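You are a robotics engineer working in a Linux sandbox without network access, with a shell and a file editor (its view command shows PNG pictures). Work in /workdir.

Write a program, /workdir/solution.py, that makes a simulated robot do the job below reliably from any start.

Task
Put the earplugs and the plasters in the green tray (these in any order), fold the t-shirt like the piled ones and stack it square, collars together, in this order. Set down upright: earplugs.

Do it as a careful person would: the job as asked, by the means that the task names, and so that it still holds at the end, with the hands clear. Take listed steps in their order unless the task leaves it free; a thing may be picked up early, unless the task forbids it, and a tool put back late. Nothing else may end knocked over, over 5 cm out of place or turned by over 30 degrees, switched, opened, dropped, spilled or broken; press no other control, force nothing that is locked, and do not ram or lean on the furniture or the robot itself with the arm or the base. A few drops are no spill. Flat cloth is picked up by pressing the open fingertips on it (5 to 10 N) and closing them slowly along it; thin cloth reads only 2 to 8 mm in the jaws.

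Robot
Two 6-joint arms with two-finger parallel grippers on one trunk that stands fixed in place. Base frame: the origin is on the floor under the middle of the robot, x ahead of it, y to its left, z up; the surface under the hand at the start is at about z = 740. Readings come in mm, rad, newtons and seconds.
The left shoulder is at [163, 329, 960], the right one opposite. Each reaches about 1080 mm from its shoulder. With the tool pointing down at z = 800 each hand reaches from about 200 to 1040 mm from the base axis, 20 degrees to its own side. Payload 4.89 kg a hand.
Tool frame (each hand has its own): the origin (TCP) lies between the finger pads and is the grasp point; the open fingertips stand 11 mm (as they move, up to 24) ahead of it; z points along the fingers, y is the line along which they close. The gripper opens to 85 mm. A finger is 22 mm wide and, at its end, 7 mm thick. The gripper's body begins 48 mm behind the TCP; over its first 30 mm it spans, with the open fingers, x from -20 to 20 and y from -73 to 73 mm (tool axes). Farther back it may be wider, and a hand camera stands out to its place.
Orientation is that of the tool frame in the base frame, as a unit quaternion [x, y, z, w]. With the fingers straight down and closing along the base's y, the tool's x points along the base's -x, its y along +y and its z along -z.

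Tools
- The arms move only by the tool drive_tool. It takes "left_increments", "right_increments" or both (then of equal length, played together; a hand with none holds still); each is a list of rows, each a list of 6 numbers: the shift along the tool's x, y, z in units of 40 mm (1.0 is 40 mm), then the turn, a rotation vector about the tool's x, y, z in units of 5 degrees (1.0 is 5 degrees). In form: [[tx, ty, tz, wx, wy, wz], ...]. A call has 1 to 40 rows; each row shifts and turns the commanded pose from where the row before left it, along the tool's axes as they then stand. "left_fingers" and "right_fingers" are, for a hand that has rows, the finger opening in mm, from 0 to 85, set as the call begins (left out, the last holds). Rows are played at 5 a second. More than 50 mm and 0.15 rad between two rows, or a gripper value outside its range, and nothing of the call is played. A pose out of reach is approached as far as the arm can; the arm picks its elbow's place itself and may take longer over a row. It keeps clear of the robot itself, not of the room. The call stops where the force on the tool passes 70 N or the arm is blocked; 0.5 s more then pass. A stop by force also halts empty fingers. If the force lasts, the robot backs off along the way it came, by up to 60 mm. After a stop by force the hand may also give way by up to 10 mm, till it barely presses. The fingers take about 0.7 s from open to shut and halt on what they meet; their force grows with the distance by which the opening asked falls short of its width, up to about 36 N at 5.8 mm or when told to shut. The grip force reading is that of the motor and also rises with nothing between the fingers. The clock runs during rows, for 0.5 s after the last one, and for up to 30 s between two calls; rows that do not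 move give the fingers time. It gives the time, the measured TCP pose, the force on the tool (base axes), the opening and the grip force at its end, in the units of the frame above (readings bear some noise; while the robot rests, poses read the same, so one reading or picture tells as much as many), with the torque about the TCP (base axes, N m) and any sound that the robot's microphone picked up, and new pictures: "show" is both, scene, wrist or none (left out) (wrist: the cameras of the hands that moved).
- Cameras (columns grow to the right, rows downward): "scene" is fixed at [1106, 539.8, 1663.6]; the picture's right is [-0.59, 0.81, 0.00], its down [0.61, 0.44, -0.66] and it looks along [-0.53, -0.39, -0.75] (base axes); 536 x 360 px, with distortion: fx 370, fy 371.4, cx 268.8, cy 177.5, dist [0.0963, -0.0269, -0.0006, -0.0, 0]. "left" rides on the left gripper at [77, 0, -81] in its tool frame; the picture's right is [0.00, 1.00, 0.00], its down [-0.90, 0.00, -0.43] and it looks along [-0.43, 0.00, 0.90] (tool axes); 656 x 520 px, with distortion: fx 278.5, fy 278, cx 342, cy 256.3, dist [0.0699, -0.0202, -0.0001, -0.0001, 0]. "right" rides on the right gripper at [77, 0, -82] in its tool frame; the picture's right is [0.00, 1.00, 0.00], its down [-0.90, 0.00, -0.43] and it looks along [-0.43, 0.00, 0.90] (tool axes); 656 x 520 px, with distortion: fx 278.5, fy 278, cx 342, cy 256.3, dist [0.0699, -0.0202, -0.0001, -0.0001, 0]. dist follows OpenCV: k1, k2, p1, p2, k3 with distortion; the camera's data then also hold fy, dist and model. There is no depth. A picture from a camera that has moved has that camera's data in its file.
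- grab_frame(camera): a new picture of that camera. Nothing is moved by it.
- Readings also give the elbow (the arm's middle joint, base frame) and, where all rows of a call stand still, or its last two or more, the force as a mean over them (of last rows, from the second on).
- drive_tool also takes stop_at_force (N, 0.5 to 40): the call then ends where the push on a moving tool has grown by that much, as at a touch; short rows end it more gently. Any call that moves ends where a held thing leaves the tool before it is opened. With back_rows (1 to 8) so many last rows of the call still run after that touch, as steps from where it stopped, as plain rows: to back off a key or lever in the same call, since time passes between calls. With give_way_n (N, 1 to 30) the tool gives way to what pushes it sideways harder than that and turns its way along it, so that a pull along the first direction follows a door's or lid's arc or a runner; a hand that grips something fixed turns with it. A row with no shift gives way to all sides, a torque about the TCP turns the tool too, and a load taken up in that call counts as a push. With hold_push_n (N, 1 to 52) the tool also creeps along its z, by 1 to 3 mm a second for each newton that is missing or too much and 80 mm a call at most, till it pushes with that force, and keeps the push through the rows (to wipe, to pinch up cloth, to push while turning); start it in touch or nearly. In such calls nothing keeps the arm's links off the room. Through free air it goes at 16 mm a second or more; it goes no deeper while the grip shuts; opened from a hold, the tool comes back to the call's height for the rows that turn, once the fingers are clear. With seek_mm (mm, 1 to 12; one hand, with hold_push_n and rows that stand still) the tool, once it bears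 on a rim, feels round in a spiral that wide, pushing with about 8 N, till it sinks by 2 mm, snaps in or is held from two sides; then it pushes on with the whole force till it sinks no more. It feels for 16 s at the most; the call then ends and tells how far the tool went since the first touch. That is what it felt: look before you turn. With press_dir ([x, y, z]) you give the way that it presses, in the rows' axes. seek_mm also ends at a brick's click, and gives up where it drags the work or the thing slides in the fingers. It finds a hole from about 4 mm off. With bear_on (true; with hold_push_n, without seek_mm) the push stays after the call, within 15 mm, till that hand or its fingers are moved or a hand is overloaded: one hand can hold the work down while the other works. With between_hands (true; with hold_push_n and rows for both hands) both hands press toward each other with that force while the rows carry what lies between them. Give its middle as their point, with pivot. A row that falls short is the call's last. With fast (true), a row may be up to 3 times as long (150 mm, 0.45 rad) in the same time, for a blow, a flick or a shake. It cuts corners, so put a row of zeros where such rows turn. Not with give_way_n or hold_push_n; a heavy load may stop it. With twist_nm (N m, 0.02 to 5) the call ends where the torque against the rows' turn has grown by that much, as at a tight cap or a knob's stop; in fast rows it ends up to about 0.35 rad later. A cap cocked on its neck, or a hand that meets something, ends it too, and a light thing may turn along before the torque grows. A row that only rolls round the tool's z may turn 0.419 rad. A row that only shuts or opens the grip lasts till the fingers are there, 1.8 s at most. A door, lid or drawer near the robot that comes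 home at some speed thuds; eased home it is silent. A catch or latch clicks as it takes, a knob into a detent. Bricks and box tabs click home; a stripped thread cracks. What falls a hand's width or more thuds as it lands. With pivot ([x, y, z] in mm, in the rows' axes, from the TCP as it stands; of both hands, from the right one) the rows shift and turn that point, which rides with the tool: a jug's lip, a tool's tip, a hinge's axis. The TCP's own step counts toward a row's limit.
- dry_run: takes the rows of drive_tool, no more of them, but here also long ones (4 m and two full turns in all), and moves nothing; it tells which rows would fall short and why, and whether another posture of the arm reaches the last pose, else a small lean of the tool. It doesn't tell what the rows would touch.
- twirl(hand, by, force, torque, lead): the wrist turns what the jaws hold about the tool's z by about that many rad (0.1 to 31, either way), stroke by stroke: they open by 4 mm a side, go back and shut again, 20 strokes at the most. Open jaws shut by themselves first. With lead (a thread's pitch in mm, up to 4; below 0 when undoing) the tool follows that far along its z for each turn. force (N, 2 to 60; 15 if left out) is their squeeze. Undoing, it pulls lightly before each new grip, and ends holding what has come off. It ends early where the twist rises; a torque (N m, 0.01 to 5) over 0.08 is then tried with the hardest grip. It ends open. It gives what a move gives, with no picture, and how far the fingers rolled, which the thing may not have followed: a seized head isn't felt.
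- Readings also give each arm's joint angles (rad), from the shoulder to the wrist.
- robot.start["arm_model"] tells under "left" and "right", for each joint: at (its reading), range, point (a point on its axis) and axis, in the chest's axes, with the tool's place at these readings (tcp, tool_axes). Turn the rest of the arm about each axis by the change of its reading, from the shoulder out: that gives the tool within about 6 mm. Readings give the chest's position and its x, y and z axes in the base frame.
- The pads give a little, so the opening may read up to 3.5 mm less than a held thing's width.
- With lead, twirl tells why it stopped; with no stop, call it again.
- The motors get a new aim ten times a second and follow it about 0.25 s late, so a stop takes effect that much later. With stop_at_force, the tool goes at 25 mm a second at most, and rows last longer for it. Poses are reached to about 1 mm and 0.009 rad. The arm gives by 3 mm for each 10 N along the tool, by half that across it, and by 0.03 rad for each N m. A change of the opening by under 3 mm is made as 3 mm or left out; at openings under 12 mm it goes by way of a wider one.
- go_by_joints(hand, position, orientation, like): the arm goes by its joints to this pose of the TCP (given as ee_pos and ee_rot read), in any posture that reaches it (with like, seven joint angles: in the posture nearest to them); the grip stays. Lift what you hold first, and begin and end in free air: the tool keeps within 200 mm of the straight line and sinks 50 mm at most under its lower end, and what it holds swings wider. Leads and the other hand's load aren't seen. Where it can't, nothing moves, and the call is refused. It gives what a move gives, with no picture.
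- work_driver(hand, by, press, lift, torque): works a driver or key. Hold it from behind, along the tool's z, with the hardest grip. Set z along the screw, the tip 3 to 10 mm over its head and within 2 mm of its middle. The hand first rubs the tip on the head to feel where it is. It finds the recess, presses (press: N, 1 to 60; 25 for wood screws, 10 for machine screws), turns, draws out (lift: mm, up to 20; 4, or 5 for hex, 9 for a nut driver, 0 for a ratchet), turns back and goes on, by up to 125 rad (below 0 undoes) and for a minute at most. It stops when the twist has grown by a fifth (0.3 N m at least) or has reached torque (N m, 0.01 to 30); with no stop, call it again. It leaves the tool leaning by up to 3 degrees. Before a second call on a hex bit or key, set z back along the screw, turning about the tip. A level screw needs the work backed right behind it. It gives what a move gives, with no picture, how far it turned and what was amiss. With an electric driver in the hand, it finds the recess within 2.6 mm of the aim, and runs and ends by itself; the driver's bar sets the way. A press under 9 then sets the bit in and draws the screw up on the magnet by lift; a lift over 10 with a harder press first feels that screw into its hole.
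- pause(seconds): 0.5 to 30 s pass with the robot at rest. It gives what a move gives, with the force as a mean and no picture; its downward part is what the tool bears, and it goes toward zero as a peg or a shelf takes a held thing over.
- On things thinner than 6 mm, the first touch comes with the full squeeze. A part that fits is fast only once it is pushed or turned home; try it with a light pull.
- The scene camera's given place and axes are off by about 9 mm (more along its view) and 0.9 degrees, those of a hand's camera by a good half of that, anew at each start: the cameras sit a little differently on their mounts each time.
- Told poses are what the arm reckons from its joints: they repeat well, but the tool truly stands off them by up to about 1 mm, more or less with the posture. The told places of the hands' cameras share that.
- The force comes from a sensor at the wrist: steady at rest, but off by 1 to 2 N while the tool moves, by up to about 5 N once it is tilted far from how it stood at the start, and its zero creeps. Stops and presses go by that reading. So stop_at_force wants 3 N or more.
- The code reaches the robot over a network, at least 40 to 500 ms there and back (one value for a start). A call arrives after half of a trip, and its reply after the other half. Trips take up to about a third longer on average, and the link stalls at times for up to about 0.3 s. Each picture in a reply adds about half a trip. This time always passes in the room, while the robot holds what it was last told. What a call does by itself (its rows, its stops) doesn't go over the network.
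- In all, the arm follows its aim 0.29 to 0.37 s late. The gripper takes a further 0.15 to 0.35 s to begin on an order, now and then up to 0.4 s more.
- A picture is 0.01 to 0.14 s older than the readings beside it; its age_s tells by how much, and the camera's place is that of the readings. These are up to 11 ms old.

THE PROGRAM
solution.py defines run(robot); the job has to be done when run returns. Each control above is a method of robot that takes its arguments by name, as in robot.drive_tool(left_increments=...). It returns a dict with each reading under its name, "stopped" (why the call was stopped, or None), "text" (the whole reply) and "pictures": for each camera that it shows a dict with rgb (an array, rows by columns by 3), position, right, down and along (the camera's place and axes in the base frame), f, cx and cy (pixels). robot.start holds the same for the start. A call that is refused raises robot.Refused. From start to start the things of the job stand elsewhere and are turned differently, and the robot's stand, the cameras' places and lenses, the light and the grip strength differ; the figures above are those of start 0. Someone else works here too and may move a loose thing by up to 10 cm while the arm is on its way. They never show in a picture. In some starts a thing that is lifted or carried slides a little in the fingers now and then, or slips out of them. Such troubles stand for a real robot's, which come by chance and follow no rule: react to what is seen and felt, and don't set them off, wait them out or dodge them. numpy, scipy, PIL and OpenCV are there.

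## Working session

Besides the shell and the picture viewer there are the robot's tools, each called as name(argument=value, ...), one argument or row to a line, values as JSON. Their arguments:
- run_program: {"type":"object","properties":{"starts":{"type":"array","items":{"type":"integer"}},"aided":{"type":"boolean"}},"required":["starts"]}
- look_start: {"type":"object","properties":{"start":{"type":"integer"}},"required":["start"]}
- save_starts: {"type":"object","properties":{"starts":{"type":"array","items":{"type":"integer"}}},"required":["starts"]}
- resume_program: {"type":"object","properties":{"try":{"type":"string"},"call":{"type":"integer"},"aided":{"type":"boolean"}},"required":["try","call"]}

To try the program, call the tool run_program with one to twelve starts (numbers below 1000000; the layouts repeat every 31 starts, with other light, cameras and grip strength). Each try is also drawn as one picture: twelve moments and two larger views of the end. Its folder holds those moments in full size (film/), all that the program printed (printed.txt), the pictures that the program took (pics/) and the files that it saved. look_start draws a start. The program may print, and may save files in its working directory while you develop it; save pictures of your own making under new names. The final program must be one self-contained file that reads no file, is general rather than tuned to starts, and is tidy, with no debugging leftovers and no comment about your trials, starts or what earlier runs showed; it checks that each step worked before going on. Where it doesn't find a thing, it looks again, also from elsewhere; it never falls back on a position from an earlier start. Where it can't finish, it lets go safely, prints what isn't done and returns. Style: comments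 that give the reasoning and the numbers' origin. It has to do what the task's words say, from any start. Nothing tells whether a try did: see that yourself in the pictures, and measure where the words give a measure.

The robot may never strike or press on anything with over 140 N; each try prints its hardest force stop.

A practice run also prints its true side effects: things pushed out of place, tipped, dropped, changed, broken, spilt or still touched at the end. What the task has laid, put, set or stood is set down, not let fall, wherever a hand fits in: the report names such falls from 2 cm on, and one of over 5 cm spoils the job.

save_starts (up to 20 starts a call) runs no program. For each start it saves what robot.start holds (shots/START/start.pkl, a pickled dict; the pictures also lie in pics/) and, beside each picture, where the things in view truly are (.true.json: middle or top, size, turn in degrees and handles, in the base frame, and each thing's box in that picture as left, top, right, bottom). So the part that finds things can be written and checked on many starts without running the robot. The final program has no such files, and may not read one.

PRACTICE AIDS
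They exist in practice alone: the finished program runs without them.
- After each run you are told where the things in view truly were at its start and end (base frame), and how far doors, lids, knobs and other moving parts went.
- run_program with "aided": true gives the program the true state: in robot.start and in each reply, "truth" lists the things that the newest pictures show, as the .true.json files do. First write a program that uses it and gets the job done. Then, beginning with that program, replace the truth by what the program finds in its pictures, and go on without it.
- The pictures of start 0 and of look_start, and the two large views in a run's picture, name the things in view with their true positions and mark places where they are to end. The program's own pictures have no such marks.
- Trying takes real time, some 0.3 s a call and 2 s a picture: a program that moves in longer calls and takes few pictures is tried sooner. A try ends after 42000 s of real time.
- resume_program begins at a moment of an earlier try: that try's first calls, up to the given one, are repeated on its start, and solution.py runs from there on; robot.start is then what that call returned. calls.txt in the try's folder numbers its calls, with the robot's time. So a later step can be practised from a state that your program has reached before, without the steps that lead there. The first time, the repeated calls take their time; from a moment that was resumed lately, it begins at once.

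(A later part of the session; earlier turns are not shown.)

```bash
cd /workdir; cat dev/vis.py
```

```text
import cv2
import numpy as np
from scipy.optimize import least_squares
from scipy.spatial.transform import Rotation as Rot

TABLE = 740.0
PILE_HEIGHT = 39.0

# ------------------------------------------------------------------ pictures

CELL = 2.0                                 # mm a map cell: about one pixel from survey height
MAP_X = np.arange(340.0, 1260.0, CELL)     # the maps span what the two hands can reach of the table
MAP_Y = np.arange(-1040.0, 820.0, CELL)
# The open fingers and the palm in a hand camera's picture (pixels), with a margin for its mount.
OWN_HAND = np.array([[0, 375], [105, 345], [175, 272], [252, 272], [252, 385], [420, 385], [420, 272],
                     [515, 272], [585, 345], [656, 365], [656, 520], [0, 520]], np.int32)


def cells_to_xy(points):
    """Map cells (column, row), as OpenCV gives them, to base x, y."""
    points = np.asarray(points, float).reshape(-1, 2)
    return np.stack([MAP_X[0] + CELL * points[:, 1], MAP_Y[0] + CELL * points[:, 0]], 1)


def xy_to_cells(points):
    return (np.asarray(points, float) - [MAP_X[0], MAP_Y[0]])[:, ::-1] / CELL


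class View:
    """A hand camera's picture. `mount` (shift in mm, turn in rad, camera axes) corrects its told pose."""

    def __init__(self, picture, hand, mount):
        self.rgb, self.hand, self.mount = picture["rgb"], hand, mount
        self.told_place = np.array(picture["position"], float)
        self.told_axes = np.array([picture["right"], picture["down"], picture["along"]], float).T
        self.lens = np.array([[picture["f"], 0, picture["cx"]], [0, picture["fy"], picture["cy"]], [0, 0, 1]])
        self.dist = np.array(picture["dist"], float)
        self.free = np.ones(self.rgb.shape[:2], np.uint8)
        cv2.fillPoly(self.free, [OWN_HAND], 0)
        self.colours = self._sort_colours()

    def pose(self, mount=None):
        mount = self.mount if mount is None else mount
        return (self.told_place + self.told_axes @ mount[:3],
                self.told_axes @ Rot.from_rotvec(mount[3:]).as_matrix())

    def project(self, points):
        """Base points to pixels; what lies far outside the lens's field goes off the picture."""
        place, axes = self.pose()
        local = (np.asarray(points, float) - place) @ axes
        x, y = (local[..., i] / np.maximum(local[..., 2], 1.0) for i in (0, 1))
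        k1, k2, p1, p2, k3 = self.dist
        r2 = x * x + y * y
        gain = 1 + r2 * (k1 + r2 * (k2 + r2 * k3))
        u = self.lens[0, 2] + self.lens[0, 0] * (x * gain + 2 * p1 * x * y + p2 * (r2 + 2 * x * x))
        v = self.lens[1, 2] + self.lens[1, 1] * (y * gain + 2 * p2 * x * y + p1 * (r2 + 2 * y * y))
        return np.where((r2 < 2.6)[..., None], np.stack([u, v], -1), -1000.0)

    def rays(self, pixels):
        """Pixels to directions in the camera's axes."""
        flat = cv2.undistortPoints(np.asarray(pixels, float).reshape(-1, 1, 2), self.lens, self.dist)
        return np.c_[flat.reshape(-1, 2), np.ones(len(flat))]

    def on_level(self, rays, z, mount=None):
        """Where rays meet the level z, as x, y."""
        place, axes = self.pose(mount)
        way = rays @ axes.T
        return place[:2] + way[:, :2] * ((z - place[2]) / np.minimum(way[:, 2], -1e-3))[:, None]

    def from_above(self, image, z):
        """An image of this view, redrawn as a map of the level z."""
        grid = np.stack([*np.meshgrid(MAP_X, MAP_Y, indexing="ij"), np.full((len(MAP_X), len(MAP_Y)), z)], -1)
        return cv2.remap(image, self.project(grid).astype(np.float32), None, cv2.INTER_LINEAR)

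    def _sort_colours(self):
        """Masks by colour, after the table top has set the white balance."""
        image = cv2.GaussianBlur(self.rgb, (0, 0), 0.7).astype(np.float32) + 1
        paleness = np.where(self.free > 0, image.min(2), 0)
        white = np.median(image[paleness >= np.percentile(paleness[self.free > 0], 85)], axis=0)
        hue, strength, value = cv2.split(cv2.cvtColor(image / white, cv2.COLOR_RGB2HSV))
        self.hsv = hue, strength, value
        masks = {"orange": ((hue < 30) | (hue > 350)) & (strength > 0.40) & (value > 0.12),
                 "yellow": (hue > 40) & (hue < 66) & (strength > 0.40) & (value > 0.35),
                 "green": (hue > 90) & (hue < 170) & (strength > 0.20) & (value > 0.04),
                 "blue": (hue > 200) & (hue < 245) & (strength > 0.30) & (value > 0.08),
                 "pale": (strength < 0.22) & (value > 0.5)}
        return {name: mask.astype(np.uint8) * self.free for name, mask in masks.items()}


def table_matches(a, b):
    """Marks on the bare table that two views both show, as pairs of rays."""
    half, reach = 10, 18           # cells: a 42 mm patch, sought 36 mm round, more than two mounts can be off
    maps, bare = [], []
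    for view in (a, b):
        grey = cv2.cvtColor(view.rgb, cv2.COLOR_RGB2GRAY).astype(np.float32)
        broad = cv2.GaussianBlur(grey, (0, 0), 3)
        inside = cv2.erode(cv2.morphologyEx(view.colours["pale"], cv2.MORPH_CLOSE, np.ones((5, 5))), np.ones((9, 9)))
        maps.append(view.from_above((cv2.GaussianBlur(grey, (0, 0), 0.9) - broad) / (broad + 10) * inside, TABLE))
        bare.append(view.from_above(inside, TABLE))
    both = cv2.erode(bare[0] & bare[1], np.ones((9, 9)))
    edge = half + reach + 1
    both[:edge], both[-edge:], both[:, :edge], both[:, -edge:] = 0, 0, 0, 0
    marks = cv2.goodFeaturesToTrack(maps[0], 120, 0.002, 10, mask=both, blockSize=5)
    pairs = []
    for col, row in [] if marks is None else marks.reshape(-1, 2).astype(int):
        patch = maps[0][row - half:row + half + 1, col - half:col + half + 1]
        field = maps[1][row - half - reach:row + half + reach + 1, col - half - reach:col + half + reach + 1]
        score = cv2.matchTemplate(field, patch, cv2.TM_CCOEFF_NORMED)
        _, best, _, (j, i) = cv2.minMaxLoc(score)
        if best > 0.55 and 0 < i < 2 * reach and 0 < j < 2 * reach:
            fine = [(lo - hi) / (2 * (lo + hi - 2 * best) - 1e-9)      # the top of a parabola through the peak
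                    for lo, hi in ((score[i, j - 1], score[i, j + 1]), (score[i - 1, j], score[i + 1, j]))]
            pairs.append([(col, row), (col + j - reach + fine[0], row + i - reach + fine[1])])
    if not pairs:
        return np.zeros((0, 3)), np.zeros((0, 3))
    return tuple(view.rays(view.project(np.c_[cells_to_xy(cells), np.full(len(cells), TABLE)]))
                 for view, cells in zip((a, b), np.swapaxes(pairs, 0, 1)))


def calibrate(views, mounts):
    """Correct both cameras' mounts, in place, till all views agree on the marks of the table."""
    links = [(a, b, *table_matches(a, b)) for i, a in enumerate(views) for b in views[:i]]
    likely = np.tile([4, 4, 7, 0.007, 0.007, 0.007], 2)      # the stated size of a mount's error

    def gaps(guess):
        mount = dict(zip(mounts, (guess * likely).reshape(2, 6)))
        return np.concatenate([a.on_level(ra, TABLE, mount[a.hand]) - b.on_level(rb, TABLE, mount[b.hand])
                               for a, b, ra, rb in links])

    guess = np.zeros(12)
    for scale in (12.0, 4.0, 1.5):                           # ever stricter with false matches
        guess = least_squares(lambda g: np.r_[gaps(g).ravel(), g], guess, loss="cauchy", f_scale=scale).x
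    for mount, fitted in zip(mounts.values(), (guess * likely).reshape(2, 6)):
        mount[:] = fitted
    return np.linalg.norm(gaps(guess), axis=1)


# ------------------------------------------------------------------ finding things

def unit(degrees):
    return np.array([np.cos(np.radians(degrees)), np.sin(np.radians(degrees))])


def bearing(vector):
    return float(np.degrees(np.arctan2(vector[1], vector[0])))


def wrap(degrees):
    return (degrees + 180) % 360 - 180


class Frame:
    """A place on the table and a heading in degrees. Its own coordinates are (ahead, to the left)."""

    def __init__(self, place, heading):
        self.place, self.heading = np.array(place, float), float(heading)

    def axes(self):
        return np.array([unit(self.heading), unit(self.heading + 90)])

    def base(self, points):
        return self.place + np.asarray(points, float) @ self.axes()

    def local(self, points):
        return (np.asarray(points, float) - self.place) @ self.axes().T


def grown(outline, margin):
    out = outline - outline.mean(0)
    return outline + margin * out / np.linalg.norm(out, axis=1, keepdims=True)


def filled(mask):
    """A mask without holes: prints and labels belong to what bears them."""
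    found, _ = cv2.findContours(mask, cv2.RETR_EXTERNAL, cv2.CHAIN_APPROX_SIMPLE)
    return cv2.drawContours(np.zeros_like(mask), found, -1, 1, cv2.FILLED)


def blobs(view, colour):
    """Hulls (pixels) of the patches of a colour that are wholly in sight and lie on the table or its things."""
    mask = cv2.morphologyEx(view.colours[colour], cv2.MORPH_CLOSE, np.ones((5, 5)))
    ground = sum(view.colours[name] for name in ("pale", "orange", "green") if name != colour) > 0
    sight = cv2.erode(view.free, np.ones((5, 5)), borderValue=0)
    for contour in cv2.findContours(mask, cv2.RETR_EXTERNAL, cv2.CHAIN_APPROX_NONE)[0]:
        if cv2.contourArea(contour) > 60 and sight[contour[:, 0, 1], contour[:, 0, 0]].all():
            hull = cv2.convexHull(contour)
            body = cv2.fillPoly(np.zeros_like(mask), [hull], 1)
            ring = (cv2.dilate(body, np.ones((25, 25))) & ~cv2.dilate(body, np.ones((9, 9))) & view.free) > 0
            if ground[ring].mean() > 0.6:
                yield hull.reshape(-1, 2)


def find_tub(view, colour, diameter, height):
    """Middle of an upright tub, from its lid: the side of the outline away from the camera is the lid's rim."""
    place = view.pose()[0]
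    best = None
    for hull in blobs(view, colour):
        rim = view.on_level(view.rays(hull), TABLE + height)
        out = rim.mean(0) - place[:2]
        wall = np.linalg.norm(out) * height / (place[2] - TABLE)        # how much of the side shows
        out = unit(bearing(out))
        along, across = rim @ out, rim @ [-out[1], out[0]]
        misfit = abs(np.ptp(across) - diameter) + max(0, diameter - np.ptp(along), np.ptp(along) - diameter - wall)
        if misfit < 0.3 * diameter and (best is None or misfit < best[0]):
            side = (across.min() + across.max()) / 2
            best = misfit, out * (along.max() - np.ptp(across) / 2) + side * np.array([-out[1], out[0]])
    return None if best is None else best[1]


def box_of(points, near):
    """Smallest rectangle round points: middle, bearing of the side nearest `near`, length that way, width."""
    turn = cv2.minAreaRect(points.astype(np.float32))[2]
    turn = near + (turn - near + 45) % 90 - 45
    axes = np.array([unit(turn), unit(turn + 90)])
    low, high = (points @ axes.T).min(0), (points @ axes.T).max(0)
    return (low + high) / 2 @ axes, turn, *(high - low)


def find_tray(view):
    """Middle of the tray and the bearing of its long side."""
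    for hull in blobs(view, "green"):
        rays = view.rays(hull)
        top, foot = (view.on_level(rays, TABLE + z).astype(np.float32) for z in (30, 4))
        area, common = cv2.intersectConvexConvex(cv2.convexHull(top), cv2.convexHull(foot))
        if area > 0:
            middle, turn, length, width = box_of(common.reshape(-1, 2), 90)
            if length < width:
                turn, length, width = turn - 90, width, length
            if abs(length - 150) < 25 and abs(width - 130) < 25 and area > 0.85 * length * width:
                return middle, turn
    return None


def cloth_map(view, z):
    """The orange cloth in a view, with its print, as a map of the level z."""
    cloth = filled(cv2.morphologyEx(view.colours["orange"], cv2.MORPH_CLOSE, np.ones((3, 3))))
    return (view.from_above(cloth * 255, z) > 127).astype(np.uint8)


def whole_cloths(view, z, without=None):
    """Outlines of the cloths of which the view shows all, less what lies in the polygon `without`."""
    cloth = cloth_map(view, z)
    if without is not None:
        cv2.fillPoly(cloth, [np.round(xy_to_cells(without)).astype(np.int32)], 0)
    sight = view.from_above(cv2.erode(view.free, np.ones((5, 5)), borderValue=0), z)
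    sight = cv2.erode(sight, np.ones((3, 3)), borderValue=0)
    for contour in cv2.findContours(cv2.morphologyEx(cloth, cv2.MORPH_OPEN, np.ones((3, 3))),
                                    cv2.RETR_EXTERNAL, cv2.CHAIN_APPROX_NONE)[0]:
        area = cv2.contourArea(contour) * CELL ** 2
        if area > 40e3 and sight[contour[:, 0, 1], contour[:, 0, 0]].all():
            yield area, cells_to_xy(contour)


def prints(view, z):
    """Middle and line of each whole white print on the cloth."""
    inside = cv2.erode(cloth_map(view, z), np.ones((7, 7))) > 0
    if not inside.any():
        return
    strength = view.from_above(view.hsv[1], z)
    ink = np.clip(0.8 - strength / np.median(strength[inside]), 0, 0.4) * inside
    count, labels = cv2.connectedComponents(cv2.dilate((ink > 0.05).astype(np.uint8), np.ones((7, 7))))
    for label in range(1, count):
        rows, cols = np.nonzero((labels == label) & (ink > 0))
        if len(rows) > 250:
            points, weight = cells_to_xy(np.c_[cols, rows]), ink[rows, cols]
            spread, axes = np.linalg.eigh(np.cov(points.T, aweights=weight))
            if 34 < np.sqrt(spread[1]) < 52 and np.sqrt(spread[0]) < 22:      # two lines, about 150 by 45 mm
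                yield np.average(points, axis=0, weights=weight), bearing(axes[:, 1])


def print_on(view, z, outline):
    """The print inside an outline, or None."""
    polygon = outline.astype(np.float32)
    return next((p for p in prints(view, z) if cv2.pointPolygonTest(polygon, tuple(p[0]), False) > 0), None)


def find_pile(view, without=None):
    """The pile: its place is that of the top shirt's print, its heading the way to the collar."""
    for area, outline in whole_cloths(view, TABLE + PILE_HEIGHT - 8, without):
        middle, turn, length, width = box_of(outline, 0)
        if length < width:
            turn, length, width = wrap(turn + 90), width, length
        mark = print_on(view, TABLE + PILE_HEIGHT, outline)
        if mark and 300 < length < 430 and 230 < width < 340 and area > 0.85 * length * width:
            frame = Frame(mark[0], turn)
            local = frame.local(outline)
            # The fold edge is straight from side to side; the shoulders slope away from the collar.
            spans = [np.ptp(local[sign * local[:, 0] > (sign * local[:, 0]).max() - 16, 1]) for sign in (1, -1)]
            return Frame(mark[0], wrap(turn + (0 if spans[0] < spans[1] else 180))), outline
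    return None


def hull_sides(outline):
    """The long sides of an outline's hull: their ends, and how far the outline falls back from them."""
    corners = np.sort(cv2.convexHull(outline.astype(np.float32), returnPoints=False).ravel())
    hull = outline[corners].astype(np.float32)
    kept = cv2.approxPolyDP(hull, 4.0, True).reshape(-1, 2)
    corners = np.sort([corners[np.argmin(np.linalg.norm(hull - point, axis=1))] for point in kept])
    for first, last in zip(corners, np.roll(corners, -1)):
        part = np.roll(outline, -first, 0)[:(last - first) % len(outline) + 1]
        if np.linalg.norm(part[-1] - part[0]) > 100:
            yield part[0], part[-1], np.abs((part - part[0]) @ unit(bearing(part[-1] - part[0]) + 90)).max()


def inside_edge(outline, frame, left, inset):
    """The point `inset` inside the edge that a frame faces, on the line `left` mm to its left."""
    local = frame.local(outline)
    return frame.base([local[np.abs(local[:, 1] - left) < 3, 0].max() - inset, left])


def find_shirt(view):
    """The unfolded shirt: its outline, and frames at the middle of its hem and neck that face outward."""
    for area, outline in whole_cloths(view, TABLE + 4):
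        if area < 170e3:
            continue
        sides = [(Frame((a + b) / 2, bearing(b - a) + 90), np.linalg.norm(b - a), depth)
                 for a, b, depth in hull_sides(outline)]
        for frame, _, _ in sides:
            if frame.local(outline.mean(0))[0] > 0:
                frame.heading = wrap(frame.heading + 180)
        # The hem is the one long side without a bay (the flanks have the armpits); the neck is the shallow
        # bay between the collar's two peaks, opposite to it.
        hems = [frame for frame, length, depth in sides if length > 380 and depth < 25]
        necks = [frame for frame, length, depth in sides if 115 < length < 200 and 7 < depth < 50
                 and hems and abs(wrap(frame.heading - hems[0].heading)) > 150]
        if necks:
            return outline, hems[0], min(necks, key=lambda frame: hems[0].local(frame.place)[0])
    return None


def find_strip(view, without):
    """The shirt with its sides folded under: a frame on its middle line, level with the collar's peaks and
    facing out, its outline in that frame, and its print."""
    for area, outline in whole_cloths(view, TABLE + 10, without):
        mark = print_on(view, TABLE + 15, outline)
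        if area > 120e3 and mark:
            middle, turn, length, width = box_of(outline, bearing(mark[0] - outline.mean(0)))
            frame = Frame(middle, turn)
            along = np.linspace(-length / 2 + 60, length / 2 - 90, 12)
            slope, offset = np.polyfit(along, [np.mean(edges_at(frame.local(outline), s)) for s in along], 1)
            frame = Frame(frame.base([0, offset]), turn + np.degrees(slope))
            frame = Frame(frame.base([frame.local(outline)[:, 0].max(), 0]), frame.heading)
            return frame, frame.local(outline), mark
    return None


def edges_at(local, along):
    """The right and the left edge of an outline at one place along it."""
    across = local[np.abs(local[:, 0] - along) < 8, 1]
    return across.min(), across.max()
```

```bash
cd /workdir; cat dev/act.py | head -420
```

```text
# ------------------------------------------------------------------ moving

class Trouble(Exception):
    """A step did not work; the message says what was seen or felt."""


def at(xy, height):
    """The point `height` above the table."""
    return np.array([xy[0], xy[1], TABLE + height])


def tipped(degrees, toward):
    """The turn that swings a tool's fingertips out toward a bearing."""
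    return Rot.from_rotvec(np.radians(degrees) * np.r_[unit(toward - 90), 0])


def yawed(degrees):
    return Rot.from_euler("z", degrees, degrees=True)


def down(yaw=0.0):
    """Fingers straight down, closing along the bearing yaw + 90; the camera is on the side yaw + 180."""
    return yawed(yaw) * Rot.from_quat([0, 1, 0, 0])


def in_reach(hand, tip, turn):
    """Whether the arm gets there with its elbow still bent. The lengths are those of the arm model."""
    along = turn.apply([0, 0, 1])
    wrist = tip - (242 + TIP) * along - np.r_[ARM_FOOT[hand], 960]
    radius = max(np.linalg.norm(wrist[:2]), 135)
    plane = unit(bearing(wrist) + SIDE[hand] * np.degrees(np.arcsin(134 / radius)))
    offset = 100 * unit(bearing([along[:2] @ plane, along[2]]) + 90)
    stretch = np.linalg.norm([np.sqrt(radius ** 2 - 134 ** 2), wrist[2]] - offset)
    roll = wrap(bearing(turn.inv().apply([-plane[1], plane[0], 0])) - 90)
    if ROLLS is not None and stretch < 804: ROLLS.append((hand, round(roll)))
    return stretch < 804                      # 817 when straight


def leaning(hand, tip, turn, toward, most):
    """The orientation tipped toward a bearing just as far as reach demands, or None."""
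    return next((tipped(lean, toward) * turn for lean in range(0, most + 1, 2)
                 if in_reach(hand, tip, tipped(lean, toward) * turn)), None)


def glide(start, goal):
    """Frames along the arc from one frame to another."""
    turn = wrap(goal.heading - start.heading)
    chord = start.local(goal.place)
    return [Frame(start.base(Frame((0, 0), turn * (part - 1) / 2).base(
        chord * part * np.sinc(part * turn / 360) / np.sinc(turn / 360))), start.heading + part * turn)
        for part in (0.25, 0.5, 0.75, 1)]


def glide_line(start, goal):
    """The line of the force that slides the pile along that arc: its way in the pile's frame, and how far to
    the right of the middle it runs."""
    turn = wrap(goal.heading - start.heading)
    chord = start.local(goal.place)
    return unit(bearing(chord) - turn / 2), RHO ** 2 * np.radians(turn) / max(np.linalg.norm(chord), 1)


class Rig:
    """Both arms and their cameras. A pose is (tip, turn): the shut fingertips' place and the orientation."""

    def __init__(self, robot):
        self.robot, self.reading = robot, robot.start
        self.mounts = {hand: np.zeros(6) for hand in SIDE}

    def pose(self, hand):
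        turn = Rot.from_quat(self.reading[hand + "_ee_rot"])
        return np.array(self.reading[hand + "_ee_pos"]) + turn.apply([0, 0, TIP]), turn

    def width(self, hand):
        return self.reading[hand + "_grip_width"]

    def view(self, hand):
        return View(self.robot.grab_frame(camera=hand)["pictures"][hand], hand, self.mounts[hand])

    def _drive(self, rows, fingers, options):
        call = {hand + "_increments": rows[hand] for hand in rows}
        if fingers is not None:
            call.update({hand + "_fingers": float(fingers) for hand in rows})
        self.reading = self.robot.drive_tool(**call, **options)

    def stay(self, hands, fingers=None, **options):
        """Stand still while the fingers move or the tool presses."""
        self._drive({hand: [[0.0] * 6] * 2 for hand in hands}, fingers, options)

    def _rows(self, stations, step):
        """Rows along straight lines through the stations, from where the hands are; at most one call's worth."""
        here = {hand: self.pose(hand) for hand in stations[0]}
        rows = {hand: [] for hand in here}
        for index, station in enumerate(stations):
            spins = {hand: (here[hand][1].inv() * station[hand][1]).as_rotvec() for hand in here}
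            count = int(max(1, *(np.ceil(max(np.linalg.norm(station[hand][0] - here[hand][0]) / step,
                                             np.linalg.norm(spins[hand]) / 0.14)) for hand in here)))
            if index and len(rows[next(iter(here))]) + count > 40:
                return rows, stations[index:]
            for hand, (start, turn) in here.items():
                spin = Rot.from_rotvec(spins[hand] / count)
                for _ in range(min(count, 40)):
                    shift = turn.inv().apply((station[hand][0] - start) / count) + [0, 0, TIP] - spin.apply([0, 0, TIP])
                    rows[hand].append([*map(float, shift / 40), *map(float, spin.as_rotvec(degrees=True) / 5)])
                    turn = turn * spin
            if count > 40:
                return rows, stations
            here = dict(station)
        return rows, []

    def move(self, *stations, step=45, fingers=None):
        """Take the hands through stations, each a dict of poses by hand; `step` is the mm for each 0.2 s."""
        left_to_go = list(stations)
        for _ in range(len(stations) + 2):
            rows, left_to_go = self._rows(left_to_go, step)
            self._drive(rows, fingers, {})
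            if self.reading["stopped"]:
                raise Trouble(self.reading["stopped"])
            if not left_to_go:
                break
        for hand, (tip, _) in stations[-1].items():
            if np.linalg.norm(self.pose(hand)[0] - tip) > 20:
                raise Trouble(f"the {hand} hand stopped short of {np.round(tip)}")

    def wipe(self, stations, force):
        """Go through stations while pressing along the fingers."""
        self._drive(self._rows(stations, 14)[0], None, {"hold_push_n": force})

    def feel(self, station, force):
        """Go slowly toward a station; True where something was met on the way."""
        self._drive(self._rows([station], 4)[0], None, {"stop_at_force": force})
        return bool(self.reading["stopped"])

    def shifted(self, hands, by):
        return {hand: (self.pose(hand)[0] + by, self.pose(hand)[1]) for hand in hands}

    def rise(self, hands=("left", "right"), height=150, fingers=None):
        """Draw the hands that are low back along their fingers, clear of all that is on the table."""
        low = {hand: (tip - turn.apply([0, 0, TABLE + height - tip[2]]), turn)
               for hand in hands for tip, turn in [self.pose(hand)] if tip[2] < TABLE + height - 45}
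        if low:
            self.move(low, fingers=fingers)

    def pinch(self, poses, opening=45, press=7, least=1.2):
        """Pinch up flat cloth: open fingertips pressed on it with 7 N, then shut along it."""
        def above(height):         # a tipped finger touches with its lower corner, 11 mm off its middle
            return {hand: (tip + UP * (height + 11 * abs(turn.apply([1, 0, 0])[2])), turn)
                    for hand, (tip, turn) in poses.items()}

        self.move(above(90), above(30), above(5), fingers=opening)
        self.stay(poses, hold_push_n=press)
        self.stay(poses, fingers=0, hold_push_n=press)
        for more in (3, 6):
            thin = [hand for hand in poses if self.width(hand) < least]
            if thin:
                self.stay(thin, fingers=opening, hold_push_n=4)
                self.stay(thin, fingers=0, hold_push_n=press + more)
        self.check_cloth(poses)

    def check_cloth(self, hands):
        for hand in hands:
            if not 1.2 < self.width(hand) < 25:                # cloth reads 2 to 8 mm, empty jaws 0
                raise Trouble(f"no cloth in the {hand} hand")

    def look_for(self, what, finder, near, hands, distance, busy=None):
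        """Aim a camera at `near` and let `finder` search its picture; failing that, from other places."""
        self.rise([hand for hand in SIDE if hand != busy])
        for hand, farther, yaw, aside in [(hand, *other) for other in VANTAGES for hand in hands]:
            target = at(near + np.array(aside) - 45 * unit(yaw), 0)
            toward = bearing(target[:2] - ARM_FOOT[hand])
            turns = (tipped(lean, toward) * down(yaw) for lean in range(0, 50, 3))
            poses = ((target - turn.apply([0, 0, distance + farther]), turn) for turn in turns)
            pose = next((pose for pose in poses if in_reach(hand, *pose)), None)
            if pose:
                self.move({**{other: PARKED[other] for other in SIDE if other != busy}, hand: pose}, fingers=85)
                found = finder(self.view(hand))
                if found is not None:
                    return found
        raise Trouble(f"{what} can't be seen")


# ------------------------------------------------------------------ the job

class Job:
    def __init__(self, robot):
        self.rig = Rig(robot)

    def survey(self):
        """Look over the table from three poses a hand, calibrate the cameras, note where things are."""
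        views = []
        for station in SURVEY:
            self.rig.move(station, fingers=85)
            views += [self.rig.view(hand) for hand in station]
        calibrate(views, self.rig.mounts)

        def first(finder):
            return next((found for found in map(finder, views) if found is not None), None)

        self.tubs = {name: first(lambda view: find_tub(view, *TUBS[name])) for name in TUBS}
        self.tray = first(find_tray)
        self.cloth = cloth_map(views[2], TABLE + 4) | cloth_map(views[3], TABLE + 4)
        self.shirt = first(find_shirt)
        self.pile = first(find_pile)

    def grip_yaw(self, middle, yaw):
        """Of the yaws round `yaw`, the one that keeps the open fingers farthest from the cloth."""
        room = cv2.distanceTransform(1 - self.cloth, cv2.DIST_L2, 3) * CELL

        def clearance(turn):
            cols, rows = np.round(xy_to_cells([middle + side * 42 * unit(turn + 90) for side in (1, -1)])).astype(int).T
            return min(room[rows.clip(0, len(MAP_X) - 1), cols.clip(0, len(MAP_Y) - 1)].min(), 35)

        return max(yaw + np.arange(-45, 46, 15), key=lambda turn: clearance(turn) - 0.05 * abs(turn - yaw))

    def put_in_tray(self, name):
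        rig = self.rig
        colour, diameter, height = TUBS[name]
        middle = self.tubs[name]
        hand = min(SIDE, key=lambda hand: np.linalg.norm(middle - ARM_FOOT[hand]))
        other = "left" if hand == "right" else "right"
        grip = height - 30
        lean = 0 if hand == "left" else 22

        def hold(yaw):
            return tipped(lean, yaw + 180) * down(yaw)

        turn = hold(self.grip_yaw(middle, -90))
        for _ in range(3):
            rig.rise([hand])
            rig.move({hand: (at(middle, grip + 3) - turn.apply([0, 0, 80]), turn)}, fingers=85)
            seen = find_tub(rig.view(hand), *TUBS[name])
            if seen is None:
                seen = rig.look_for(name, lambda view: find_tub(view, *TUBS[name]), middle, [hand], 350)
            moved, middle = np.linalg.norm(seen - middle), seen
            if moved < 12:
                break
        rig.move({hand: (at(middle, grip + 3) - turn.apply([0, 0, 50]), turn)}, fingers=diameter + 22)
        if rig.feel({hand: (at(middle, grip + 3), turn)}, 6):
            raise Trouble("met something")
        rig.stay([hand], fingers=0)
        if abs(rig.width(hand) - diameter) > 6:
            raise Trouble("not gripped")
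        watch = self.tray[0] + [30, 230 * SIDE[other] - (60 if other == "right" else 100)]
        self.tray = rig.look_for("tray", find_tray, watch, [other], 480, busy=hand)
        slot = self.tray[0] + SIDE[hand] * 34 * unit(self.tray[1])
        placing = hold(self.tray[1] - 180)
        carry = grip + 3 + (45 if hand == "left" else 58)
        rig.move({hand: (at(middle, carry), turn)}, {hand: (at(slot, carry), placing)},
                 {hand: (at(slot, grip + 3 + 20), placing)}, step=35)
        rig.feel({hand: (at(slot, grip + 3 - 6), placing)}, 4)
        rig.stay([hand], fingers=diameter + 16)
        rig.rise([hand])

    def fold_sides(self):
        rig = self.rig
        near = self.shirt[0].mean(0) if self.shirt else np.array([750.0, 0])
        outline, hem, neck = rig.look_for("shirt", find_shirt, near, ["right", "left"], 590)
        shoulder = at(inside_edge(outline, neck, 142, 11), 0)
        seam = at(inside_edge(outline, hem, -137, 11), 0)
        turns = {"left": tipped(28, neck.heading) * down(neck.heading), "right": down(neck.heading)}
        rig.move({hand: (at(tip - [40, 0, 0], 150), turns[hand]) for hand, tip in (("left", shoulder), ("right", seam))})
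        rig.pinch({"left": (shoulder, turns["left"]), "right": (seam, turns["right"])})

        def line(middle, height, heading, length, roll):
            turn = tipped(roll, heading - 90) * yawed(heading - neck.heading)
            return {hand: (at(middle + SIDE[hand] * length / 2 * unit(heading), height), turn * turns[hand])
                    for hand in SIDE}

        start = (shoulder + seam)[:2] / 2
        self.near_limit = hem.place[0] - NEAR_OVER
        lane = Frame(self.tray[0] + [100, 0], 83)
        lane = Frame(lane.base([(LANE_Y - lane.place[1]) / unit(83)[1], 0]), 83)
        rig.move(line(start + [-45, -10], 130, 14, 470, 0), line(start + [-90, -60], 330, 35, 540, 10),
                 line(lane.place + [30, -40], 480, 60, 580, 25), line(lane.place, 560, lane.heading, 620, 35), step=42)
        rig.check_cloth(SIDE)
        rig.feel(line(lane.place, 560, lane.heading, 660, 35), 3.5)
        length = np.linalg.norm(rig.pose("left")[0] - rig.pose("right")[0])
        rig.move(*[line(lane.base([0, -out]), height, lane.heading + slant, length - slack, roll)
                   for out, height, roll, slant, slack in LAY_SIDES], step=26)
        rig.check_cloth(SIDE)
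        rig.stay(SIDE, fingers=30)
        self.strip_near = lane.base([0, -140])

    def half_fold_path(self, packet, across, turns):
        """Stations that lay the hanging strip down as a packet; a turn is None where a hand can't reach."""
        turns = dict(turns, right=tipped(SWING, 90) * turns["right"])
        return [self.fold_station(Frame(packet.base([out - FOLD_LENGTH / 2, 0]), packet.heading), height, roll, across, turns, most)
                for out, height, roll, most in LAY_HALF]

    def fold_station(self, fold, height, roll, across, turns, most=40):
        station = {}
        for hand in SIDE:
            tip = at(fold.base([0, across[hand] + SIDE[hand] * TAUT]), height)
            turn = tipped(roll, fold.heading) * yawed(fold.heading) * turns[hand]
            station[hand] = tip, leaning(hand, tip, turn, fold.heading - 90, most)
        return station

    def fold_and_stack(self):
        rig = self.rig
        pile, pile_outline = self.pile
        strip, outline, mark = rig.look_for("strip", lambda view: find_strip(view, grown(pile_outline, 20)),
                                            self.strip_near, ["left", "right"], 560)
        right, left = edges_at(outline, -FOLD_LENGTH)
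        note('strip', strip.place, strip.heading, 'len', np.ptp(outline[:, 0]), 'edges', [np.round(edges_at(outline, s)) for s in (-70, -200, -360, -500, -640)], 'mark', strip.local(mark[0]), mark[1] - strip.heading)
        fold = Frame(strip.base([-FOLD_LENGTH, (left + right) / 2]), strip.heading)
        across = {hand: SIDE[hand] * ((left - right) / 2 - INSET) - 5 for hand in SIDE}
        out = strip.heading - 90
        tips = {hand: at(fold.base([0, across[hand]]), 4) for hand in SIDE}
        turns = {"right": leaning("right", tips["right"] + UP * 130, tipped(10, out) * down(out + 180), out, 26)}
        turns["left"] = tipped(4, out) * turns["right"] * Rot.from_euler("z", np.pi)
        own = {hand: yawed(-strip.heading) * turns[hand] for hand in SIDE}
        edge = strip.base(outline[::4])

        def strain(packet):
            """Degrees of lean that laying the packet there takes, on top of those of the pinch."""
            path = self.half_fold_path(packet, across, own)
            if any(turn is None for station in path for _, turn in station.values()):
                return np.inf
            return max(np.degrees(np.arccos(min(1, -turn.apply([0, 0, 1])[2]))) for station in path for _, turn in station.values())

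        half = np.array(PILE_SIZE) / 2
        choices = []
        for heading in (25,):
            x = max(self.near_limit + half[0], 665)
            y = next(y for y in range(-400, -800, -5) if (np.abs(Frame((x, y), heading).local(edge)) > half + 18).any(1).all())
            choices.append(Frame((x, y), heading))
        place = min(choices, key=lambda place: strain(place) + 0.1 * abs(place.heading - pile.heading))
        note('work', place.place, place.heading, [strain(c) for c in choices])
        if DRY: return
        self.home = pile
        for _ in range(3):
            self.draw_pile(pile, place)
            pile = rig.look_for("pile", lambda view: find_pile(view, grown(strip.base(outline), 15)), place.place, ["right"], 460)[0]
            note('pile', pile.place, pile.heading, 'error', place.local(pile.place), wrap(pile.heading - place.heading), strain(pile))
            if strain(pile) < np.inf:
                break
        rig.move({"right": (at([720, -300], 250), down(85))},
                 {"right": (tips["right"] + UP * 130, turns["right"])})
        rig.move({"left": (tips["left"] + [-60, 120, 130], turns["left"])})
        rig.pinch({hand: (tips[hand], turns[hand]) for hand in SIDE}, OPENING, PRESS, 5.5)
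        stations = self.half_fold_path(Frame(pile.base(AIM[:2]), pile.heading + AIM[2]), across, own)
        rig.move(self.fold_station(fold, 200, 10, across, own),
                 self.fold_station(Frame(fold.place, fold.heading - 10), 400, 25, across, own), *stations[:2], step=35)
        rig.check_cloth(SIDE)
        if SETTLE:
            note(rig.robot.pause(seconds=SETTLE)['time_s'])
        rig.robot.grab_frame(camera="scene")
        rig.move(*stations[2:], step=LAY_STEP)
        rig.check_cloth(SIDE)
        rig.stay(SIDE, fingers=RELEASE)
        self.stack = pile

    def draw_pile(self, pile, goal):
        """Slide the bare pile with two fingertips pressed on its top."""
        rig = self.rig
        way, bend = glide_line(pile, goal)
        spot = np.clip(bend * 1.7, -110, 110) * np.array([way[1], -way[0]])

        def pose(frame, height):
            return {"right": (at(frame.base(spot), height - 13), down(frame.heading))}

        rig.move({"left": PARKED["left"], **pose(pile, 150)}, fingers=76)
        rig.move(pose(pile, PILE_HEIGHT + 6))
        rig.stay(["right"], hold_push_n=14)
        height = rig.pose("right")[0][2] - TABLE + 13
        rig.wipe([pose(frame, height) for frame in glide(pile, goal)], 14)
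        rig.rise(fingers=85)

    def push_stack(self, stack, goal):
        """Push the stack along with two fingertips low on its side, under the shirt on top."""
        rig = self.rig
        way, bend = glide_line(stack, goal)
        side = round(bearing(-way) / 90) * 90
        normal = unit(side)
        depth = np.abs(normal) @ PILE_SIZE / 2
        edge = unit(side + 90)
        along = (bend - depth * (normal[0] * way[1] - normal[1] * way[0])) / (edge[0] * way[1] - edge[1] * way[0])
        along = np.clip(along, *(np.abs(edge) @ PILE_SIZE / 2 - 70) * np.array([-1, 1]))
        note('push', side, along, stack.local(goal.place), goal.heading - stack.heading)

        def pose(frame, gap, height):
            inward = frame.heading + side + 180
            turn = tipped(PUSH_LEAN, inward) * down(inward)
            return {"right": (at(frame.base((depth + 9 + gap) * normal + along * edge), height) + turn.apply([0, 0, 13]), turn)}

        rig.move(pose(stack, 50, 150), fingers=85)
        rig.move(pose(stack, 40, 16))
        rig.move(pose(stack, 0, 16), *[pose(frame, 0, 16) for frame in glide(stack, goal)], pose(goal, 40, 16), step=14)
        rig.rise()

    def find_mark(self, view, near):
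        for middle, line in prints(view, TABLE + PILE_HEIGHT + 14):
            mark = Frame(middle, near.heading + (line - near.heading) % 180 - 90)
            if np.linalg.norm(mark.place - near.place) < 90 and abs(mark.heading - near.heading) < 30:
                return mark
        return None

    def put_stack_back(self):
        rig = self.rig
        stack, home = self.stack, self.home
        rig.look_for("packet", lambda view: 1, stack.place, ["right"], 440)
        note('packet')
        if not PUSHES:
            rig.look_for("packet", lambda view: 1, stack.place + [-120, 220], ["right"], 200)
            return
        mark = rig.look_for("packet", lambda view: self.find_mark(view, stack), stack.place, ["right"], 440)
        offset = Frame(mark.local(stack.place), stack.heading - mark.heading)
        note('print', stack.local(mark.place), mark.heading - stack.heading)
        for _ in range(PUSHES):
            gap = np.linalg.norm(stack.place - home.place)
            if gap < 15:
                return
            most = np.degrees(gap / 220)
            self.push_stack(stack, Frame(home.place, stack.heading + np.clip(home.heading - stack.heading, -most, most)))
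            mark = rig.look_for("packet", lambda view: self.find_mark(view, home), home.place, ["right"], 440)
            stack = Frame(mark.base(offset.place), mark.heading + offset.heading)
            note('stack', home.local(stack.place), stack.heading - home.heading)
```

```bash
cd /workdir; tail -12 dev/act.py; cat dev/const.py dev/log.py dev/var.py dev/mk.sh dev/pk2.py dev/sum.sh dev/viz.py; sh dev/mk.sh; python3 -c "import solution"
```

```text
def run(robot):
    job = Job(robot)
    job.survey()
    job.pile = job.rig.look_for("pile", find_pile, job.pile[0].place if job.pile else job.tray[0] + [170, -885], ["right"], 460)
    note('pile', job.pile[0].place, job.pile[0].heading, 'tray', job.tray, job.tubs)
    for name in TUBS:
        job.put_in_tray(name)
    job.fold_sides()
    job.fold_and_stack()
    job.put_stack_back()


UP = np.array([0, 0, 1.0])
TIP = 24.0
SIDE = {"left": 1, "right": -1}
ARM_FOOT = {"left": np.array([60.0, 420.0]), "right": np.array([60.0, -420.0])}
PARKED = {hand: (at([480, 560 * side], 330), down()) for hand, side in SIDE.items()}
VANTAGES = [(0, 0, (0, 0)), (70, 0, (40, 0)), (70, 35, (-40, 60)), (70, -35, (-40, -60))]
SURVEY = [{"left": (at([640, 280], 440), tipped(12, 10) * down(100)), "right": (at([660, -460], 370), down(100))},
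          {"left": (at([660, 200], 530), tipped(12, 0) * down()), "right": (at([640, -520], 530), tipped(12, 0) * down())},
          {"left": (at([600, 330], 390), down(-100)), "right": (at([620, -470], 440), tipped(12, -10) * down(-100))}]
TUBS = {"earplugs": ("yellow", 44, 52), "plasters": ("blue", 48, 44)}
LANE_Y = 80
def _ls(o, sl, k): return [(o - 295, 535, 35, sl, 0), (o, 240, 45, sl, 0), (o - 80, 230, 40, sl * .8, 0), (160, 170, 30, sl * .4, 0), (72, 82, 20, -1, k / 3), (15, 18, 15, 0, k)]
LAY_SIDES = _ls(333, -7.5, 20)
FOLD_LENGTH = 370
LAY_HALF = [(305, 440, 27, 60), (348, 418, 27, 60), (345, 365, 27, 60), (130, 175, 22, 48), (12, 58, 10, 44)]
INSET, OPENING, PRESS, RELEASE, SWING, PUSHES = 30, 50, 11, 35, 14, 0
TAUT = 3
PILE_SIZE = (372, 286)
RHO = 150
NEAR_OVER = 85
PUSH_LEAN = 30
AIM = (0, 0, 0)
SETTLE, LAY_STEP, DRY = 0, 26, False
ROLLS = None


# ---- development logging
import os, sys, time, pickle, traceback
np.set_printoptions(precision=1, suppress=True, linewidth=220)
START = int(os.getcwd().split('start')[-1].split('_')[0]) if 'start' in os.getcwd() else -1
_log = open('log.txt', 'w', buffering=1); _t0 = time.time(); _n = [0]
def note(*a): print('>>', *[round(x, 1) if isinstance(x, float) else x for x in a], file=_log)
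_drive0, _view0, _run0 = Rig._drive, Rig.view, run
def _drive1(self, rows, fingers, options):
    _drive0(self, rows, fingers, options); r = self.reading; _n[0] += 1
    f = sys._getframe(2)
    while f.f_code.co_name in ('pinch', 'rise'): f = f.f_back
    print(f"#{_n[0]} t{r['time_s']:.0f} r{time.time()-_t0:.0f} {f.f_code.co_name}:{sys._getframe(1).f_code.co_name}", *[f"|{h[0]} {np.round(self.pose(h)[0]).astype(int).tolist()} F{np.round(r[h+'_wrist_force']).astype(int).tolist()} w{r[h+'_grip_width']}".replace(', ', ',') for h in rows], (r['stopped'] or '')[:90], [(k, r[k]) for k in r if k not in self.robot.start and k != 'truth' and 'mean force' not in k and 'joints allow' not in k] or '', file=_log)
def _view1(self, hand):
    r = self.robot.grab_frame(camera=hand); _n[0] += 1
    pickle.dump(dict(r['pictures'][hand], hand=hand, mount=self.mounts[hand].copy(), truth=r.get('truth')), open(f'v{_n[0]:03d}_{hand}.pkl', 'wb'))
    print(f'#{_n[0]} view {hand}', file=_log)
    return View(r['pictures'][hand], hand, self.mounts[hand])
Rig._drive, Rig.view = _drive1, _view1
def run(robot):
    globals().update(VARIANTS.get(START, {})); note('variant', VARIANTS.get(START))
    try: _run0(robot)
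    except Exception: traceback.print_exc(file=_log); print('FAILED', repr(sys.exc_info()[1]))
VARIANTS = {}
VARIANTS = {66: dict(INSET=22), 78: dict(INSET=30), 64: dict(INSET=38), 67: dict(INSET=30, TAUT=9),
            75: dict(INSET=30, OPENING=40, PRESS=14), 62: dict(INSET=22, SWING=30, PRESS=9)}
cd /workdir; cat dev/vis.py dev/act.py dev/const.py dev/log.py dev/var.py > solution.py; python3 -m py_compile solution.py
import sys,glob,os,re; sys.path.insert(0,'dev')
from viz import *
# packet view after the lay-down, turned into the pile's frame, with the pile's outline
def pile_ortho(c,place,heading,z=785,s=1.25,w=300,h=290):
    A,B=np.meshgrid(np.arange(h,-h,-s),np.arange(w,-w,-s),indexing='ij'); t=np.radians(heading)
    P=np.stack([place[0]+A*np.cos(t)-B*np.sin(t),place[1]+A*np.sin(t)+B*np.cos(t),np.full_like(A,z,dtype=float)],-1)
    from scipy.spatial.transform import Rotation as R
    ax=np.array([c['right'],c['down'],c['along']]).T; m=c['mount']; ax2=ax@R.from_rotvec(m[3:]).as_matrix()
    c=dict(c,position=c['position']+ax@m[:3],right=ax2[:,0],down=ax2[:,1],along=ax2[:,2])
    u,v=project(c,P); im=cv2.remap(c['rgb'][:,:,::-1].copy(),u.astype(np.float32),v.astype(np.float32),cv2.INTER_CUBIC)
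    for g,col in ((0,(255,255,0)),(25,(0,255,0))):
        cv2.rectangle(im,(int((w-143-g)/s),int((h-186-g)/s)),(int((w+143+g)/s),int((h+186+g)/s)),col,1)
    return im
if __name__=='__main__':
  ims=[]
  for d in sorted(sum((glob.glob('runs/'+a+'*') for a in sys.argv[1:]),[])):
    t=open(d+'/log.txt').read()
    for m in re.finditer(r'#(\d+) view (\w+)\n>> packet',t):
        p=re.findall(r'>> pile \[\s*(\S+)\s+(\S+)\s*\] (\S+)',t[:m.start()])[-1]
        c=L(f'{d}/v{int(m[1]):03d}_{m[2]}.pkl'); im=pile_ortho(c,[float(p[0]),float(p[1])],float(p[2]),w=240,h=260)
        cv2.putText(im,d.split('start')[-1],(5,25),0,.8,(255,255,255),2); ims.append(im)
  cv2.imwrite('v/a.png',sheet(ims,3))
for d in runs/$1_*; do echo "== $d $(head -1 $d/log.txt | cut -c12-150)"; sed -n '/>> strip/,$p' $d/log.txt | grep ">> [sp][ta]\|>> pile\|fold_and_stack:[ms].*|l.*|r\|Trouble:\|Error" | sed -E 's/array//g; s/.*fold_and_stack:.*\|l.* (w[0-9.]+) \|r.* (w[0-9.]+).*/\1\2/' | cut -c1-170 | tr '\n' ' '; echo; done
import pickle,numpy as np,cv2,sys,json,glob,os
def project(c,P):
    d=np.asarray(P,float)-c['position']; z=d@c['along']; zz=np.maximum(z,1e-3)
    x=d@c['right']/zz; y=d@c['down']/zz; k1,k2,p1,p2,k3=c['dist']; r2=x*x+y*y
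    g=1+k1*r2+k2*r2*r2+k3*r2**3
    u=c['cx']+c['f']*(x*g+2*p1*x*y+p2*(r2+2*x*x)); v=c['cy']+c['fy']*(y*g+p1*(r2+2*y*y)+2*p2*x*y)
    bad=(z<=0)|(r2>2.8)
    return np.where(bad,-1e4,u),np.where(bad,-1e4,v)
def ortho(c,x0=350,x1=1350,y0=-1000,y1=700,z=742,s=1.,grid=True):
    X,Y=np.meshgrid(np.arange(x1,x0,-s),np.arange(y1,y0,-s),indexing='ij')
    u,v=project(c,np.stack([X,Y,np.full_like(X,z,dtype=float)],-1))
    im=cv2.remap(c['rgb'][:,:,::-1].copy(),u.astype(np.float32),v.astype(np.float32),cv2.INTER_CUBIC)
    if grid:
        o=im.copy()
        for x in range(int(np.ceil(x0/100))*100,int(x1)+1,100):
            r=int((x1-x)/s);cv2.line(o,(0,r),(5000,r),(255,255,0),1);cv2.putText(im,str(x),(0,r-2),0,.45,(0,255,255),1);cv2.putText(o,str(x),(0,r-2),0,.45,(0,255,255),1)
        for y in range(int(np.ceil(y0/100))*100,int(y1)+1,100):
            r=int((y1-y)/s);cv2.line(o,(r,0),(r,5000),(255,255,0),1);cv2.putText(im,str(y),(r+2,12),0,.45,(0,255,255),1);cv2.putText(o,str(y),(r+2,12),0,.45,(0,255,255),1)
        im=cv2.addWeighted(im,.65,o,.35,0)
    return im
def L(p):
    if p.endswith('.png'):
        c=json.load(open(p[:-4]+'.json'))
        c={k:(np.array(v) if isinstance(v,list) else v) for k,v in c.items()}
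        c['rgb']=cv2.imread(p)[:,:,::-1].copy(); return c
    return pickle.load(open(p,'rb'))
def sheet(ims,n):
    h=max(i.shape[0] for i in ims);w=max(i.shape[1] for i in ims)
    ims=[np.pad(i,((0,h-i.shape[0]),(0,w-i.shape[1]),(0,0))) for i in ims]
    while len(ims)%n: ims.append(np.zeros_like(ims[0]))
    return np.vstack([np.hstack(ims[i:i+n]) for i in range(0,len(ims),n)])
```

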